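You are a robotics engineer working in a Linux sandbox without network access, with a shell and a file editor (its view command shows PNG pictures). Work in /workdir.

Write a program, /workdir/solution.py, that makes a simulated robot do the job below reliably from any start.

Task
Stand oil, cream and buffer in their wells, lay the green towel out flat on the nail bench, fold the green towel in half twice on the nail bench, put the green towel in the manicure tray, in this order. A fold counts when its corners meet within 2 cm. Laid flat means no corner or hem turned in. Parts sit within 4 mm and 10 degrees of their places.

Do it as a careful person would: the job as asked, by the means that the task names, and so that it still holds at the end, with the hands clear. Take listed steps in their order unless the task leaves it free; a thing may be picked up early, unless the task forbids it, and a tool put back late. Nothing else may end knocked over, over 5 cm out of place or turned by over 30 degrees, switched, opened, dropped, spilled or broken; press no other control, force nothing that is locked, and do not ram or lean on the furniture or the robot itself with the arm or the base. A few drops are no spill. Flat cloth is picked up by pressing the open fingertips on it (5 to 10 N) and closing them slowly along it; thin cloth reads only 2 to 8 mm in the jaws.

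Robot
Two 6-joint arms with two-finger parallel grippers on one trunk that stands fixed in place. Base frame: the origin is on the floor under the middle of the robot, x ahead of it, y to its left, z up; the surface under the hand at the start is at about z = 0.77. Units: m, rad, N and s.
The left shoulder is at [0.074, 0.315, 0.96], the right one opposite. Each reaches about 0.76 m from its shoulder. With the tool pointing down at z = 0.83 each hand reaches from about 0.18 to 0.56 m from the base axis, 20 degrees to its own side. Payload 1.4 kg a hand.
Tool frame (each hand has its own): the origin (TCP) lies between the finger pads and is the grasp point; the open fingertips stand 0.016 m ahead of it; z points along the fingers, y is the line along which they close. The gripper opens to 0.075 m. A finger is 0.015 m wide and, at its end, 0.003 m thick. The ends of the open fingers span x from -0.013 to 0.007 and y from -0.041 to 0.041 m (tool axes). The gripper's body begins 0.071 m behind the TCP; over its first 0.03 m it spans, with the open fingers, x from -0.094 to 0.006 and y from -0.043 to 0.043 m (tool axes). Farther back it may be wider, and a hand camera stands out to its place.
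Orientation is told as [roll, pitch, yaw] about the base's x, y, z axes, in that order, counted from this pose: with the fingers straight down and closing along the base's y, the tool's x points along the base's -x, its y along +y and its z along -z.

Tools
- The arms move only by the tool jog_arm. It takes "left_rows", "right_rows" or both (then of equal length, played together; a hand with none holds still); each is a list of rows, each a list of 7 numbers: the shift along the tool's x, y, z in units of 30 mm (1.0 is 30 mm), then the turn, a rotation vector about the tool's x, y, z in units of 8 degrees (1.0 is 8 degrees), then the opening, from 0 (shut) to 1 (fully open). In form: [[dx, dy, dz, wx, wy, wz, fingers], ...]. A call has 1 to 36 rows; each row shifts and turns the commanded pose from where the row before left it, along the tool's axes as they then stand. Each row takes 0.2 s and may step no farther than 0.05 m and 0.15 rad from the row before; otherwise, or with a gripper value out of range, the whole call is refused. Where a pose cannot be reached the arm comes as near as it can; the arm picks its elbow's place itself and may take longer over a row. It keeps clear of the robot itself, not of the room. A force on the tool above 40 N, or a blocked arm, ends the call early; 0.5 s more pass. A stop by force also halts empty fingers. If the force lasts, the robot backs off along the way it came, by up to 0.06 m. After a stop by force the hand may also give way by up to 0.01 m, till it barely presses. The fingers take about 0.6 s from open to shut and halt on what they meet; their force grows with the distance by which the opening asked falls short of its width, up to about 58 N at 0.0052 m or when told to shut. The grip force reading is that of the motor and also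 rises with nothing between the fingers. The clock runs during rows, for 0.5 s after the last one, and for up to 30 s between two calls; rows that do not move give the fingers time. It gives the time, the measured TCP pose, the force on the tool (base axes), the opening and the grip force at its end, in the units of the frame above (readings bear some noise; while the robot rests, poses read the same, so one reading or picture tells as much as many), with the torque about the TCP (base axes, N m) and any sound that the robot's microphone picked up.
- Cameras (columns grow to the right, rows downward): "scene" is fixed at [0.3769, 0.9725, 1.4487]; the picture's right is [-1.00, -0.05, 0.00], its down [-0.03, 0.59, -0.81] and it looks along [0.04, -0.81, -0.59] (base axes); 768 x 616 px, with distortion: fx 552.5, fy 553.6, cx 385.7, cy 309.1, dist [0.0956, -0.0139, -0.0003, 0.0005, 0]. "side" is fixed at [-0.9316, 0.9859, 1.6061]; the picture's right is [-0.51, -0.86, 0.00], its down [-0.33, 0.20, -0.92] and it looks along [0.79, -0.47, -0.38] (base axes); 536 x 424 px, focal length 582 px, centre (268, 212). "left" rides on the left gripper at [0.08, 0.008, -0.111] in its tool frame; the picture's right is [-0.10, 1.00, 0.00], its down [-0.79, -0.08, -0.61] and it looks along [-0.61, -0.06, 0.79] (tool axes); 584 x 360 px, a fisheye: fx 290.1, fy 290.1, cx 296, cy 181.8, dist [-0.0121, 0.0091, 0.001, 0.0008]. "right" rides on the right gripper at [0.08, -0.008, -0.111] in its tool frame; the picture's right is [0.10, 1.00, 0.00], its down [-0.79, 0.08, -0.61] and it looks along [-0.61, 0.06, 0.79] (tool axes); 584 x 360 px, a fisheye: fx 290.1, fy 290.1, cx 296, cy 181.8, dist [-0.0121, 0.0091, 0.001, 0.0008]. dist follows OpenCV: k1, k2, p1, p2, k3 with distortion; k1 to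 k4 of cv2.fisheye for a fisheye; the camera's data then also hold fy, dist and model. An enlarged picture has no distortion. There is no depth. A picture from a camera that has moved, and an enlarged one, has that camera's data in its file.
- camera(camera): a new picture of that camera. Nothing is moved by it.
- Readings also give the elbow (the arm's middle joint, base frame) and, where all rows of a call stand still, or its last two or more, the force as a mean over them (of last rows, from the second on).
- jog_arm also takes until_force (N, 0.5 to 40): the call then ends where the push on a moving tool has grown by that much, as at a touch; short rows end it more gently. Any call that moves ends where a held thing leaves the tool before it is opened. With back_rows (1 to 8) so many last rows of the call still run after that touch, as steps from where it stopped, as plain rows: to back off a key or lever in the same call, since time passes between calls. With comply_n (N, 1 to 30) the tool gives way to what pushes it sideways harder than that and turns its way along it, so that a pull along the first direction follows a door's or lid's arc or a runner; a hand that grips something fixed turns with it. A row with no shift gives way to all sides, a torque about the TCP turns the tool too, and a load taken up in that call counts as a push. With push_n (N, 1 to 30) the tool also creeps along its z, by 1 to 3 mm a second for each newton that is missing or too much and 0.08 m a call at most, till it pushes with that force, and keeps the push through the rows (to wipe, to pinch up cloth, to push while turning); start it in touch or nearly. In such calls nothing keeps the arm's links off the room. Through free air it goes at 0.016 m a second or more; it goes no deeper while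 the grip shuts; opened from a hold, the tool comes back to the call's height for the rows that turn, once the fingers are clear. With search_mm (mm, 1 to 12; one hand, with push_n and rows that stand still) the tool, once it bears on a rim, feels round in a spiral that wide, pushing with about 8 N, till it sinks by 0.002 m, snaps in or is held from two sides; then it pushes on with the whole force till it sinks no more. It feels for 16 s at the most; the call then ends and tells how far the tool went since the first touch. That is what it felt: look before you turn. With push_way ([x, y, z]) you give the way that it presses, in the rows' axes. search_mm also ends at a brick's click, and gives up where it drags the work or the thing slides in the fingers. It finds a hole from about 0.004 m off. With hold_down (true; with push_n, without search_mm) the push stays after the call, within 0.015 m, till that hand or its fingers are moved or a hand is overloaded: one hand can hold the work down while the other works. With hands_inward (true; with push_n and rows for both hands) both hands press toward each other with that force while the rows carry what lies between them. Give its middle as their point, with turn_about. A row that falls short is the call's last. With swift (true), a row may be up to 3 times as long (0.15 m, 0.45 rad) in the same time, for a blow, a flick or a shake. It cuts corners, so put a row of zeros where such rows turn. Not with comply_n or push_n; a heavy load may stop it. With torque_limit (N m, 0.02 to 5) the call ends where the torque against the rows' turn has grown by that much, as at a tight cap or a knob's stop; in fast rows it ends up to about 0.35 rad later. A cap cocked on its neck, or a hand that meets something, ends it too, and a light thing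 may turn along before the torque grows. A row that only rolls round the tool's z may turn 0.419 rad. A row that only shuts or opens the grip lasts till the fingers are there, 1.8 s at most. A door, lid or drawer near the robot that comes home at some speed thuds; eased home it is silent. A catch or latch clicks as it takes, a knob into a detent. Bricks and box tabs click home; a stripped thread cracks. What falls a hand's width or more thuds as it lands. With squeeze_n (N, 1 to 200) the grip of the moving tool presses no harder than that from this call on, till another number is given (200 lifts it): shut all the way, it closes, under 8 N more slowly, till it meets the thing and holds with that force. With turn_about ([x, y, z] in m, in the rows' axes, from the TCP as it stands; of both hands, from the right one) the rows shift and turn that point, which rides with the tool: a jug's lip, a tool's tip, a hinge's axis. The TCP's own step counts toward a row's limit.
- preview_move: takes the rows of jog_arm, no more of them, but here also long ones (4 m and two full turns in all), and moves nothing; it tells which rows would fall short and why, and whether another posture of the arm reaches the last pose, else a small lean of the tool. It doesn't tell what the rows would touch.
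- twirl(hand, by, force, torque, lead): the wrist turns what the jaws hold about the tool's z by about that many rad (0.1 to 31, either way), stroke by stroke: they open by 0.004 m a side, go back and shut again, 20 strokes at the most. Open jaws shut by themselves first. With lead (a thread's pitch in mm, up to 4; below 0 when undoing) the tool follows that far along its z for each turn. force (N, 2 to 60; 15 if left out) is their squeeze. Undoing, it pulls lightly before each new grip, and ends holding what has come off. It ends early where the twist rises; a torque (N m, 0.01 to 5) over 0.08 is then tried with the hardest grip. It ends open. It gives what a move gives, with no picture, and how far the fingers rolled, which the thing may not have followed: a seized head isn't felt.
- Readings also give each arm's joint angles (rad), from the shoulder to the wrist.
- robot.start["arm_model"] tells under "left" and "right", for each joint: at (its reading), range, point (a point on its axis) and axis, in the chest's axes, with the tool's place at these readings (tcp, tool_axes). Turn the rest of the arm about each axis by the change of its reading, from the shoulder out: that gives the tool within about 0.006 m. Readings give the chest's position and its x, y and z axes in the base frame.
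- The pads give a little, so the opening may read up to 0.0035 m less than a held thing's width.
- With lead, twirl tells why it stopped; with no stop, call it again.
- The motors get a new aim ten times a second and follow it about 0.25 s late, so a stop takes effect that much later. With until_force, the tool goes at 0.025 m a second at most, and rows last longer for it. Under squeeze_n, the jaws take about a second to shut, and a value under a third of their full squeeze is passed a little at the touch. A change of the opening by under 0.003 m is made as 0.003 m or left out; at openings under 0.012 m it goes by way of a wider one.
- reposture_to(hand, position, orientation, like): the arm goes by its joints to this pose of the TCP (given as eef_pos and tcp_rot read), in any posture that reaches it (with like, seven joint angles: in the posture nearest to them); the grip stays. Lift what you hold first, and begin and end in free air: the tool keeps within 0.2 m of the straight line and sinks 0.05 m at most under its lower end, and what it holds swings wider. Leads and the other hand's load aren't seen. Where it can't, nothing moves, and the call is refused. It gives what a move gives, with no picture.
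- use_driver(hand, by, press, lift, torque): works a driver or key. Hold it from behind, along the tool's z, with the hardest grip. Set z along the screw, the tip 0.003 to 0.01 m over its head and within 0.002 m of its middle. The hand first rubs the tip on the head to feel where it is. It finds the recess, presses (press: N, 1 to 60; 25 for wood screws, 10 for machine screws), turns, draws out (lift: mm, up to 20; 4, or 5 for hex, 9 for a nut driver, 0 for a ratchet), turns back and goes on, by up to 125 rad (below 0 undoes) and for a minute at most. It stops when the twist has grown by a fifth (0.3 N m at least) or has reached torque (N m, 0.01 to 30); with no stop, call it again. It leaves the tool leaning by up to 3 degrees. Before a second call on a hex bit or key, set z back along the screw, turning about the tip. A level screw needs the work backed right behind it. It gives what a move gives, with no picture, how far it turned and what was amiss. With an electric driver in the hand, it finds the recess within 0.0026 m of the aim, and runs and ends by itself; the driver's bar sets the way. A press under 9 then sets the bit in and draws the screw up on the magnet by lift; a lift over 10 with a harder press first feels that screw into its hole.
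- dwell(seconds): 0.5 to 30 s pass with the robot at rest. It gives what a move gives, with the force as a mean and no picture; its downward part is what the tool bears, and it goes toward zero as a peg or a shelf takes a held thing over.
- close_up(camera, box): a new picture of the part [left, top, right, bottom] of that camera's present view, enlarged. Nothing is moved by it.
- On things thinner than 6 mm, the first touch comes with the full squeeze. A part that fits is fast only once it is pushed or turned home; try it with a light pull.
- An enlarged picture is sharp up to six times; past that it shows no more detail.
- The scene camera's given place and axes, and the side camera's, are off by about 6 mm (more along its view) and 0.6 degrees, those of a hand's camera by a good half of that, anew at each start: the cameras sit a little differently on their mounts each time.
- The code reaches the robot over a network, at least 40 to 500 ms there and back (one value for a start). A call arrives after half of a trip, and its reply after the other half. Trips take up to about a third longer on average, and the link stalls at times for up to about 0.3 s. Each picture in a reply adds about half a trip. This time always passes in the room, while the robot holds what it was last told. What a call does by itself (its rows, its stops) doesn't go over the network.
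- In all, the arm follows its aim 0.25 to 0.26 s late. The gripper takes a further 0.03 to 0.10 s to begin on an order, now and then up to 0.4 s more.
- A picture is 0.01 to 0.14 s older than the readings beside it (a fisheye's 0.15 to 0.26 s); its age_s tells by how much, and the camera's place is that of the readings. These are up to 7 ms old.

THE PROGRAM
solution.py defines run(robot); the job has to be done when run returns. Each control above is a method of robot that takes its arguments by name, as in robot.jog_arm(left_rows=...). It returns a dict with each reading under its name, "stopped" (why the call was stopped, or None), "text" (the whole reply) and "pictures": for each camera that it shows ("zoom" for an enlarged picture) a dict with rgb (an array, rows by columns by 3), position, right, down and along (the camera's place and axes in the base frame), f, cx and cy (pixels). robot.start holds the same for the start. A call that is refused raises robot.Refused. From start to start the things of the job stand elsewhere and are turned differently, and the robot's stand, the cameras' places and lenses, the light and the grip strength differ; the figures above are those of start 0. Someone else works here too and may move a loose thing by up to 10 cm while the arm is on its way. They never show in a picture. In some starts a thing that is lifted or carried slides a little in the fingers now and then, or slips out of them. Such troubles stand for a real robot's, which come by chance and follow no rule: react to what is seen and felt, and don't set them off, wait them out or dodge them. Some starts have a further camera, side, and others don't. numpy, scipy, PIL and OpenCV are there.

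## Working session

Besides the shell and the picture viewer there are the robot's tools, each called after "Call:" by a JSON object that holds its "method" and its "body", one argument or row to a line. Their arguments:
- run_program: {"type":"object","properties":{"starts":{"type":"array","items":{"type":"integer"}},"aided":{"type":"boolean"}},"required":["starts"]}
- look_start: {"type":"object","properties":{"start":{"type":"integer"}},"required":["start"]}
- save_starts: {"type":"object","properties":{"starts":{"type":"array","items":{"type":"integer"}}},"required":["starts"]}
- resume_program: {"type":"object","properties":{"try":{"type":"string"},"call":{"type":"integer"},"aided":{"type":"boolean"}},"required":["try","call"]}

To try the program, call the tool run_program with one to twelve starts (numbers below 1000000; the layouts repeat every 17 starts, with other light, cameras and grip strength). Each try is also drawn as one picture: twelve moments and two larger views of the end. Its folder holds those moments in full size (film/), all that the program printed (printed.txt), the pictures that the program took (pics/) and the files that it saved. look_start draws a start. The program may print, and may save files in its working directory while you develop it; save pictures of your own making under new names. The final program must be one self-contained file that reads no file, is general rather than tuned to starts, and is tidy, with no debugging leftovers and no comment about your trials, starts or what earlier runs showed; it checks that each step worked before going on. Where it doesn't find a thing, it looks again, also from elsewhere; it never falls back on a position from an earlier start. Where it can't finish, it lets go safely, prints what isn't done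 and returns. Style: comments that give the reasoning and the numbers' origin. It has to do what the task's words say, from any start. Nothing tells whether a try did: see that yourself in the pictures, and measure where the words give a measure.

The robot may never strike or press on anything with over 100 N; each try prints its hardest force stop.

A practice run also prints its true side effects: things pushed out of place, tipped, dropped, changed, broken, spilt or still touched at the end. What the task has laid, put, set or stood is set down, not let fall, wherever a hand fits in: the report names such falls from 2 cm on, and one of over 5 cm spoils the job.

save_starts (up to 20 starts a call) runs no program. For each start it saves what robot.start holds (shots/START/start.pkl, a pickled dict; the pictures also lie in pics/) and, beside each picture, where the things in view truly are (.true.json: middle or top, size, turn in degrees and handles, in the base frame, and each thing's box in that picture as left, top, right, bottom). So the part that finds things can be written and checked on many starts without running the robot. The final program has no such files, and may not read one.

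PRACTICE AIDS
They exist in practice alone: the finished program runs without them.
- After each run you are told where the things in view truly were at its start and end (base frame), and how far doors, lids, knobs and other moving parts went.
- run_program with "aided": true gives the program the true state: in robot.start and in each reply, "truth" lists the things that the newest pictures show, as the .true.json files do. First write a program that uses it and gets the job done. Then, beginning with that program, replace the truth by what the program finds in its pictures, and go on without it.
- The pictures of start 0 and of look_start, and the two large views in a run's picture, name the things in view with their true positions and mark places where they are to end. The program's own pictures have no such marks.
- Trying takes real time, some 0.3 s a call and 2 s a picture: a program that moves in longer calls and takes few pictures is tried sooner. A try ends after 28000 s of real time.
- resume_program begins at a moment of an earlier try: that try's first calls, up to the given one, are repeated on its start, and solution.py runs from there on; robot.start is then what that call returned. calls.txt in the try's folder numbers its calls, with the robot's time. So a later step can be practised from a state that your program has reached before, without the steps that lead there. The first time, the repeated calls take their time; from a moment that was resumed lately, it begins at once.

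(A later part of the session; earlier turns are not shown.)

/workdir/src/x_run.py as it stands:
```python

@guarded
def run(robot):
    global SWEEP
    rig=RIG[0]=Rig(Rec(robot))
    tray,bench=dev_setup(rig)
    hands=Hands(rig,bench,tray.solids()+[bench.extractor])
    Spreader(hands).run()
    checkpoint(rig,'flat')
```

View /workdir/v/a.png

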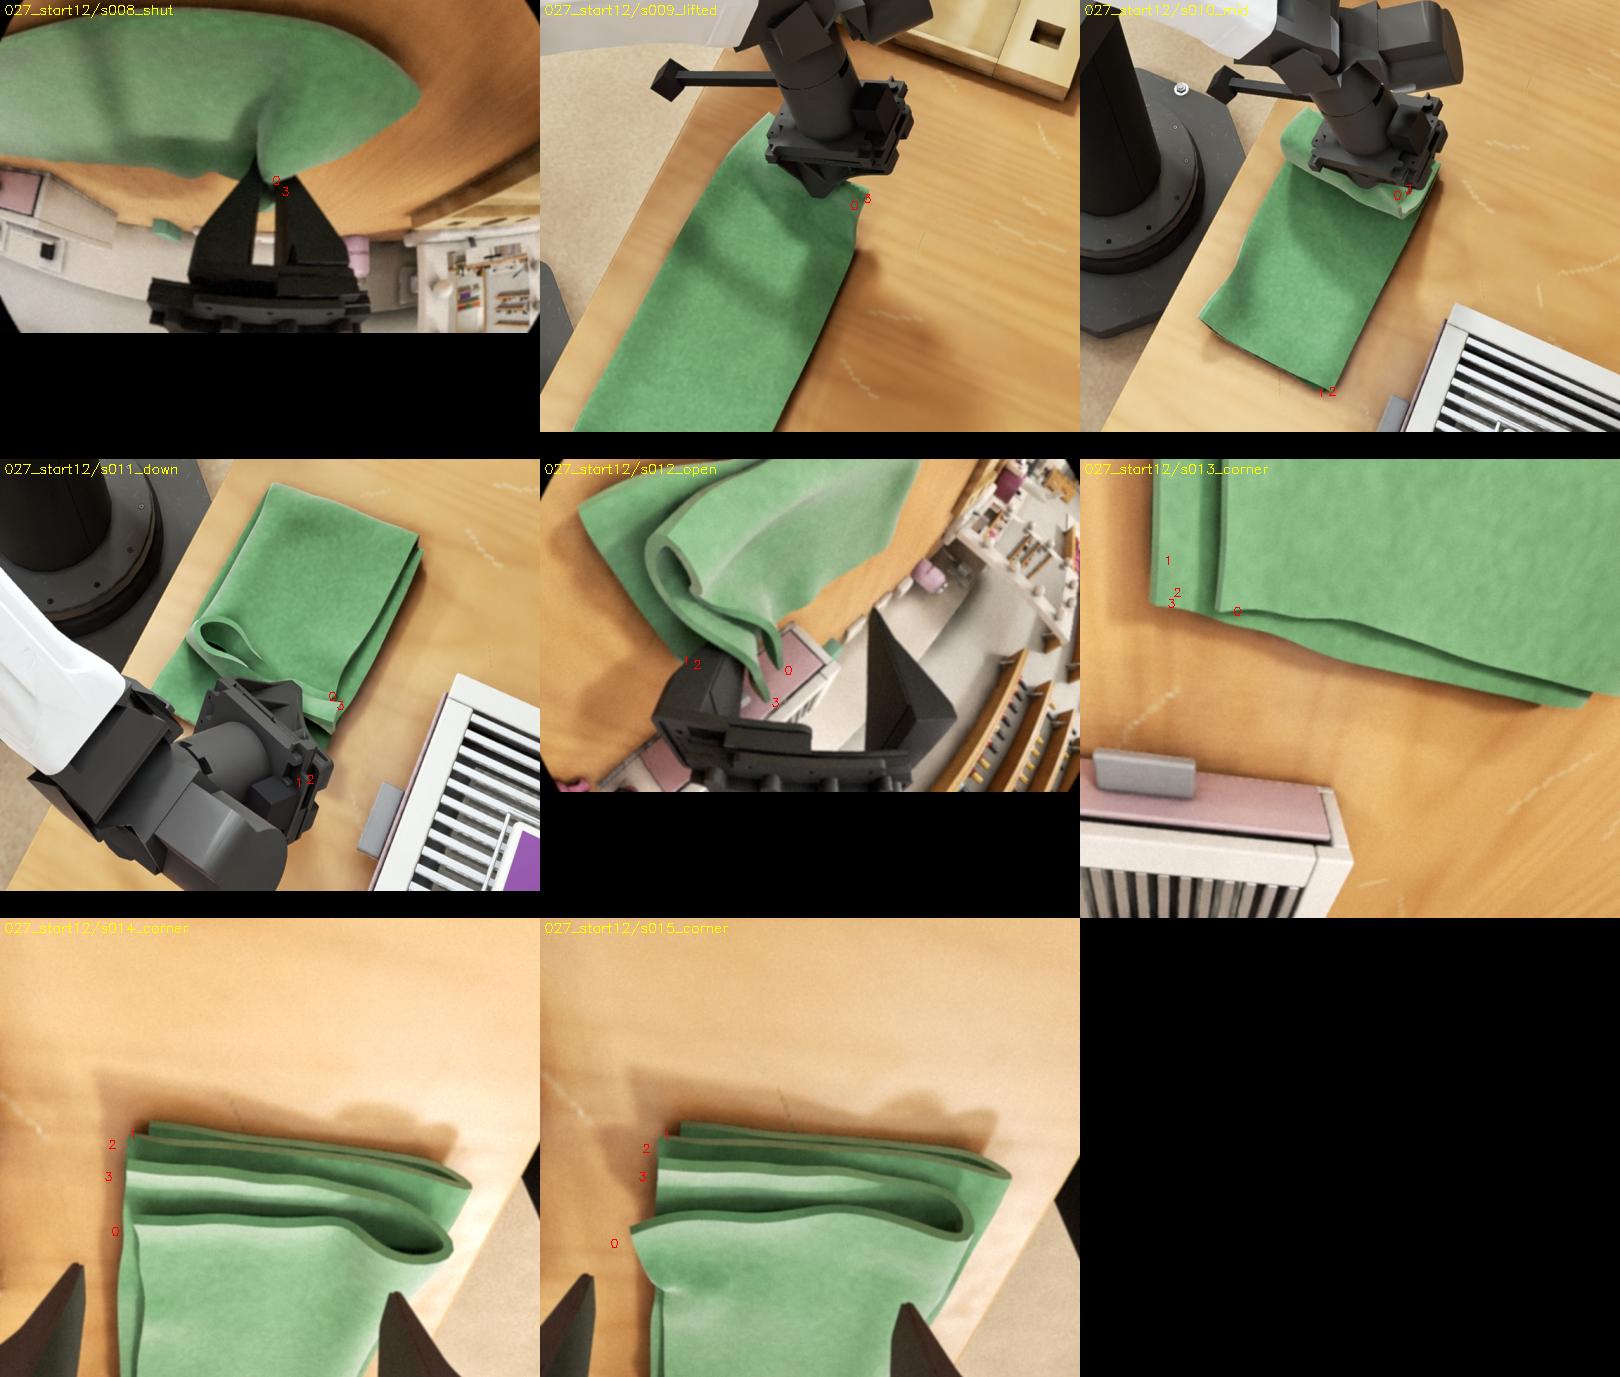

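```bash
cd /workdir
cp src/k_fold.py v/k_fold_page.py; sed -n '/def second_fold/,/def see_packet/p' v/k_fold_tent.py; sed -n '/def second_fold/,$p' runs/022_start12/solution.py | sed -n 1,45p; grep -n "" runs/022_start12/log.txt | sed -n 11,24p | cut -c1-250
```

```text
    def second_fold(self, cloth, opening=0.06, bias=0.0):
        """Short hem onto short hem, with the hand that has the middle of the bench on its own side."""
        hands, rig = self.hands, self.rig
        arm = rig.left if self.bench.middle > -0.03 else rig.right
        middle, along, _, _ = self.axes(cloth)
        # It hangs on the arm's own side, where the hand can stay most upright, and is drawn toward the other.
        route = self.descent(self.bench.place(0.09, -0.04 * arm.side)[:2], -arm.side * along, LONG / 2 + 0.005)
        route = [at(middle, BENCH_Z + 0.21)] + route
        R = hands.steady(arm, [at(middle, BENCH_Z)] + route, heading(along) - np.pi / 2)
        rig.park(rig.other(arm))
        self.hover({arm: (middle, R)}, opening)
        centre, length = Cloth([rig.look(arm)], CLOTH_Z + 0.003).chord(middle, along, 0.05)
        log(' centre', arm.name, mm(centre - middle), mm(length), 'true', mm(np.dot(corners()[:, :2].mean(0) - centre, along)))
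        self.lift({arm: (centre + bias * arm.side * along, R)}, 2)
        hands.convey({arm: [hands.pose(tip, R) for tip in route[:2]]}, 0.12, rest=4)
        log(' hangs', mm(arm.gap), mm(arm.tip()), tw(), snap(rig, 'hang', None, [at(middle + [a, b], BENCH_Z + h) for a in (-0.12, 0.12) for b in (-0.2, 0.2) for h in (0, 0.26)]))
        hands.convey({arm: [hands.pose(tip, R) for tip in route[2:]]}, 0.1)
        log(' down', mm(arm.tip()), tw(), snap(rig, 'down', arm))
        hands.release([arm], 0.04)
        return hands.survey({arm: route[-1][:2] + 0.08 * arm.side * along}, z=CLOTH_Z + 0.006, yaw=0.0)

    def into_tray(self, cloth, tray, opening=0.06):
        """Pinch up a ridge along the packet, which keeps it level, and set it down in the tray's open part."""
        hands, rig, arm = self.hands, self.rig, self.rig.left
        middle, along, _, _ = self.axes(cloth)
        goal, high = tray.to_base(tray.OPEN_MIDDLE)[:2], BENCH_Z + 0.07
        take, put = heading(-along), wrap(tray.yaw + 1.0, np.pi) - 1.0
        # It turns over the free bench, and then enters the tray sideways, past the things in the wells.
        stops = [(at(middle, BENCH_Z), take), (at(middle, high), take),
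                 (np.array([goal[0], self.bench.middle + 0.08, high]), put), (at(goal, high), put),
                 (at(goal, tray.FLOOR + 0.014), put)]
        lean = max(np.arccos(-hands.steady(arm, [tip], yaw)[2, 2]) for tip, yaw in stops)
        rig.park(rig.right)
        self.hover({arm: (middle, aim(take, lean))}, opening)
        self.lift({arm: (middle, aim(take, lean))}, 4)
        route = [hands.pose(tip, aim(yaw, lean)) for tip, yaw in stops]
        hands.convey({arm: route[1:3]}, 0.1)
        log(' carried', mm(arm.gap), mm(arm.tip()), tw(), snap(rig, 'carry', None, [arm.tip() + [a, b, h] for a in (-0.12, 0.12) for b in (-0.15, 0.15) for h in (-0.07, 0.05)]))
        hands.convey({arm: route[3:]}, 0.1)
        log(' down', mm(arm.tip()), tw())
        hands.release([arm], opening)
        return hands.survey({arm: goal}, z=tray.FLOOR + 0.009)
    def second_fold(self, cloth, opening=0.06, bias=0.0):
        """Short hem onto short hem, with the hand that has the middle of the bench on its own side."""
        hands, rig = self.hands, self.rig
        arm = rig.left if self.bench.middle > -0.03 else rig.right
        middle, along, _, _ = self.axes(cloth)
        # It hangs on the arm's own side, where the hand can stay most upright, and is drawn toward the other.
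        route = self.descent(self.bench.place(0.09, -0.04 * arm.side)[:2], -arm.side * along, LONG / 2 + 0.005)
        route = [at(middle, BENCH_Z + 0.21)] + route
        R = hands.steady(arm, [at(middle, BENCH_Z)] + route, heading(along) - np.pi / 2)
        rig.park(rig.other(arm))
        self.hover({arm: (middle, R)}, opening)
        centre, length = Cloth([rig.look(arm)], CLOTH_Z + 0.003).chord(middle, along, 0.05)
        log(' centre', arm.name, mm(centre - middle), mm(length), 'true', mm(np.dot(corners()[:, :2].mean(0) - centre, along)))
        self.lift({arm: (centre + bias * arm.side * along, R)}, 2)
        hands.convey({arm: [hands.pose(tip, R) for tip in route[:2]]}, 0.12, rest=4)
        log(' hangs', mm(arm.gap), mm(arm.tip()), tw(), snap(rig, 'hang', None, [at(middle + [a, b], BENCH_Z + h) for a in (-0.12, 0.12) for b in (-0.2, 0.2) for h in (0, 0.26)]))
        hands.convey({arm: [hands.pose(tip, R) for tip in route[2:]]}, 0.1)
        log(' down', mm(arm.tip()), tw(), snap(rig, 'down', arm))
        hands.release([arm], 0.04)
        return hands.survey({arm: route[-1][:2] + 0.08 * arm.side * along}, z=CLOTH_Z + 0.006, yaw=0.0)

    def into_tray(self, cloth, tray, opening=0.06):
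        """Pinch up a ridge along the packet, which keeps it level, and set it down in the tray's open part."""
        hands, rig, arm = self.hands, self.rig, self.rig.left
        middle, along, _, _ = self.axes(cloth)
        goal, high = tray.to_base(tray.OPEN_MIDDLE)[:2], BENCH_Z + 0.07
        take, put = heading(-along), wrap(tray.yaw + 1.0, np.pi) - 1.0
        # It turns over the free bench, and then enters the tray sideways, past the things in the wells.
        stops = [(at(middle, BENCH_Z), take), (at(middle, high), take),
                 (np.array([goal[0], self.bench.middle + 0.08, high]), put), (at(goal, high), put),
                 (at(goal, tray.FLOOR + 0.014), put)]
        lean = max(np.arccos(-hands.steady(arm, [tip], yaw)[2, 2]) for tip, yaw in stops)
        rig.park(rig.right)
        self.hover({arm: (middle, aim(take, lean))}, opening)
        self.lift({arm: (middle, aim(take, lean))}, 4)
        route = [hands.pose(tip, aim(yaw, lean)) for tip, yaw in stops]
        hands.convey({arm: route[1:3]}, 0.1)
        log(' carried', mm(arm.gap), mm(arm.tip()), tw(), snap(rig, 'carry', None, [arm.tip() + [a, b, h] for a in (-0.12, 0.12) for b in (-0.15, 0.15) for h in (-0.07, 0.05)]))
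        hands.convey({arm: route[3:]}, 0.1)
        log(' down', mm(arm.tip()), tw())
        hands.release([arm], opening)
        return hands.survey({arm: goal}, z=tray.FLOOR + 0.009)

# ---- development only
import pickle, time, os
11: 330.1  161 #145  down [array([401.8, 197.8, 785. ]), array([ 400.3, -142. ,  784.9])] [[514, 234, 3], [518, -179, 3], [525, -177, 7], [523, 234, 7]] open 0.49 top 0.803 
12: 338.6  187 #150 pairs 03:[-9, 0, -4] 12:[-7, -2, -4] max 413
13: 345.8  203 #153  centre left [-0.   2.1] 434.9 true -0.4
14: 350.9  214 #156  press left [ 1.8 -0.6  4.9] [-0.5  1.   8. ] lean 20 yaw 0 open 52
15: 360.7  269 #158  shut left [ 7.4 -5.9  5.1] 8.4 
16: 362.6  279 #159  took [('left', np.float64(8.1))] [[508, 217, 3], [512, -169, 3], [519, -168, 7], [517, 218, 7]] open 0.47 top 0.822
17: 367.7  313 #161  hangs 8.1 [439.4 255.6 999.3] [[472, 272, 29], [474, 257, 24], [497, 248, 40], [473, 284, 35]] open 0.09 top 1.017 
18: 372.6  337 #163  down [443.6  -7.9 789.2] [[469, 196, 8], [471, 193, 3], [497, 155, 7], [475, 198, 12]] open 0.27 top 0.809 
19: 388.4  418 #167 packet [431.2  79.7] [228.1 144.7] turn 10 [[469, 197, 8], [471, 193, 3], [497, 155, 7], [475, 198, 12]] open 0.28 top 0.800
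20: 388.4  418 #167 pairs 03:[-6, -1, -4] 12:[-26, 38, -4] 01:[-2, 4, 5] 32:[-22, 43, 5] max 50
21: 398.9  447 #171  press left [ 2.2 -0.2  3.3] [-1.5 -1.2 11.1] lean 12 yaw -80 open 55
22: 402.1  481 #173  shut left [25.9  2.7  9.5] 8.7 
23: 404.0  494 #174  took [('left', np.float64(8.1))] [[464, 193, 8], [466, 190, 3], [493, 151, 6], [470, 194, 12]] open 0.23 top 0.833
24: 406.5  527 #177  hangs 8.1 [437.8  81.5 913. ] [[411, 131, 20], [407, 125, 11], [449, 126, 8], [429, 141, 24]] open 0.13 top 0.946  
```

```bash
cd /workdir && ls -la && wc -l src/*.py && cat build.sh
```

```text
total 1964
drwxr-xr-x 10 agent agent    4096 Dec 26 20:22 .
drwxr-xr-x 22 root  root     4096 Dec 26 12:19 ..
drwxr-xr-x  2 agent agent    4096 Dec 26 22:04 __pycache__
-rw-r--r--  1 agent agent    1157 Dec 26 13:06 an1.py
-rw-r--r--  1 agent agent    1683 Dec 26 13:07 an2.py
-rw-r--r--  1 agent agent    1719 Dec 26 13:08 an3.py
-rw-r--r--  1 agent agent    1263 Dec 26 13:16 an4.py
-rw-r--r--  1 agent agent    1312 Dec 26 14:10 an5.py
-rw-r--r--  1 agent agent     903 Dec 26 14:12 an6.py
-rw-r--r--  1 agent agent     663 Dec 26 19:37 big.py
-rwxr-xr-x  1 agent agent     133 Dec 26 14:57 build.sh
drwxrwxrwx  2 agent agent    4096 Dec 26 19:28 cache
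-rw-r--r--  1 agent agent    1283 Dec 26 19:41 cyc.py
-rw-r--r--  1 agent agent    5626 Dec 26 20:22 fake.py
-rw-r--r--  1 agent agent 1740651 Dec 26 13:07 fit1.pkl
-rw-r--r--  1 agent agent     595 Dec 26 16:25 lg.py
drwxr-xr-x  2 agent agent    4096 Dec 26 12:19 pics
drwxr-xr-x 80 agent agent    4096 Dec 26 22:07 runs
-rw-r--r--  1 agent agent     952 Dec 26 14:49 rv.py
-rw-r--r--  1 agent agent    1163 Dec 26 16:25 sh2.py
drwxr-xr-x 31 agent agent    4096 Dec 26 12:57 shots
-rw-r--r--  1 agent agent     559 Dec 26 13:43 showsn.py
-rw-r--r--  1 agent agent  108903 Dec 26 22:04 solution.py
drwxr-xr-x  2 agent agent    4096 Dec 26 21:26 src
drwxr-xr-x  3 agent agent    4096 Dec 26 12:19 start0
-rw-r--r--  1 agent agent    1134 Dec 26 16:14 sv.py
-rw-r--r--  1 agent agent    1331 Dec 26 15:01 t_items.py
-rw-r--r--  1 agent agent     730 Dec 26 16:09 t_loc.py
-rw-r--r--  1 agent agent     552 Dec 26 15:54 t_oil.py
-rw-r--r--  1 agent agent    1025 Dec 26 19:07 t_reach.py
-rw-r--r--  1 agent agent     646 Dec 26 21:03 t_reach2.py
-rw-r--r--  1 agent agent     659 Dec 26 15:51 t_s2.py
-rw-r--r--  1 agent agent     867 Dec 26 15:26 t_shape.py
-rw-r--r--  1 agent agent    1240 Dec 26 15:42 t_sight.py
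-rw-r--r--  1 agent agent    1414 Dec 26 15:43 t_tray.py
-rw-r--r--  1 agent agent    2007 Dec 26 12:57 tools.py
-rw-r--r--  1 agent agent    1000 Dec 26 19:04 tv.py
drwxr-xr-x  2 agent agent    4096 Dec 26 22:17 v
    77 src/a_head.py
   225 src/b_arm.py
   186 src/c_rig.py
   115 src/d_view.py
   169 src/e_tray.py
   114 src/f_cal.py
    37 src/g_bench.py
   296 src/g_items.py
    82 src/h_cloth.py
   217 src/i_pinch.py
   174 src/j_spread.py
   137 src/k_fold.py
    20 src/x_arm.py
   116 src/x_dev.py
    39 src/x_exp.py
    76 src/x_f1.py
    19 src/x_fr.py
    52 src/x_lib.py
     0 src/x_none.py
    12 src/x_p1.py
    38 src/x_pv.py
     9 src/x_run.py
    77 src/x_vis.py
  2287 total
#!/bin/bash
cd /workdir; cat src/[a-w]_*.py src/x_dev.py ${@:-src/x_run.py} > solution.py; python3 -m py_compile solution.py && date
```

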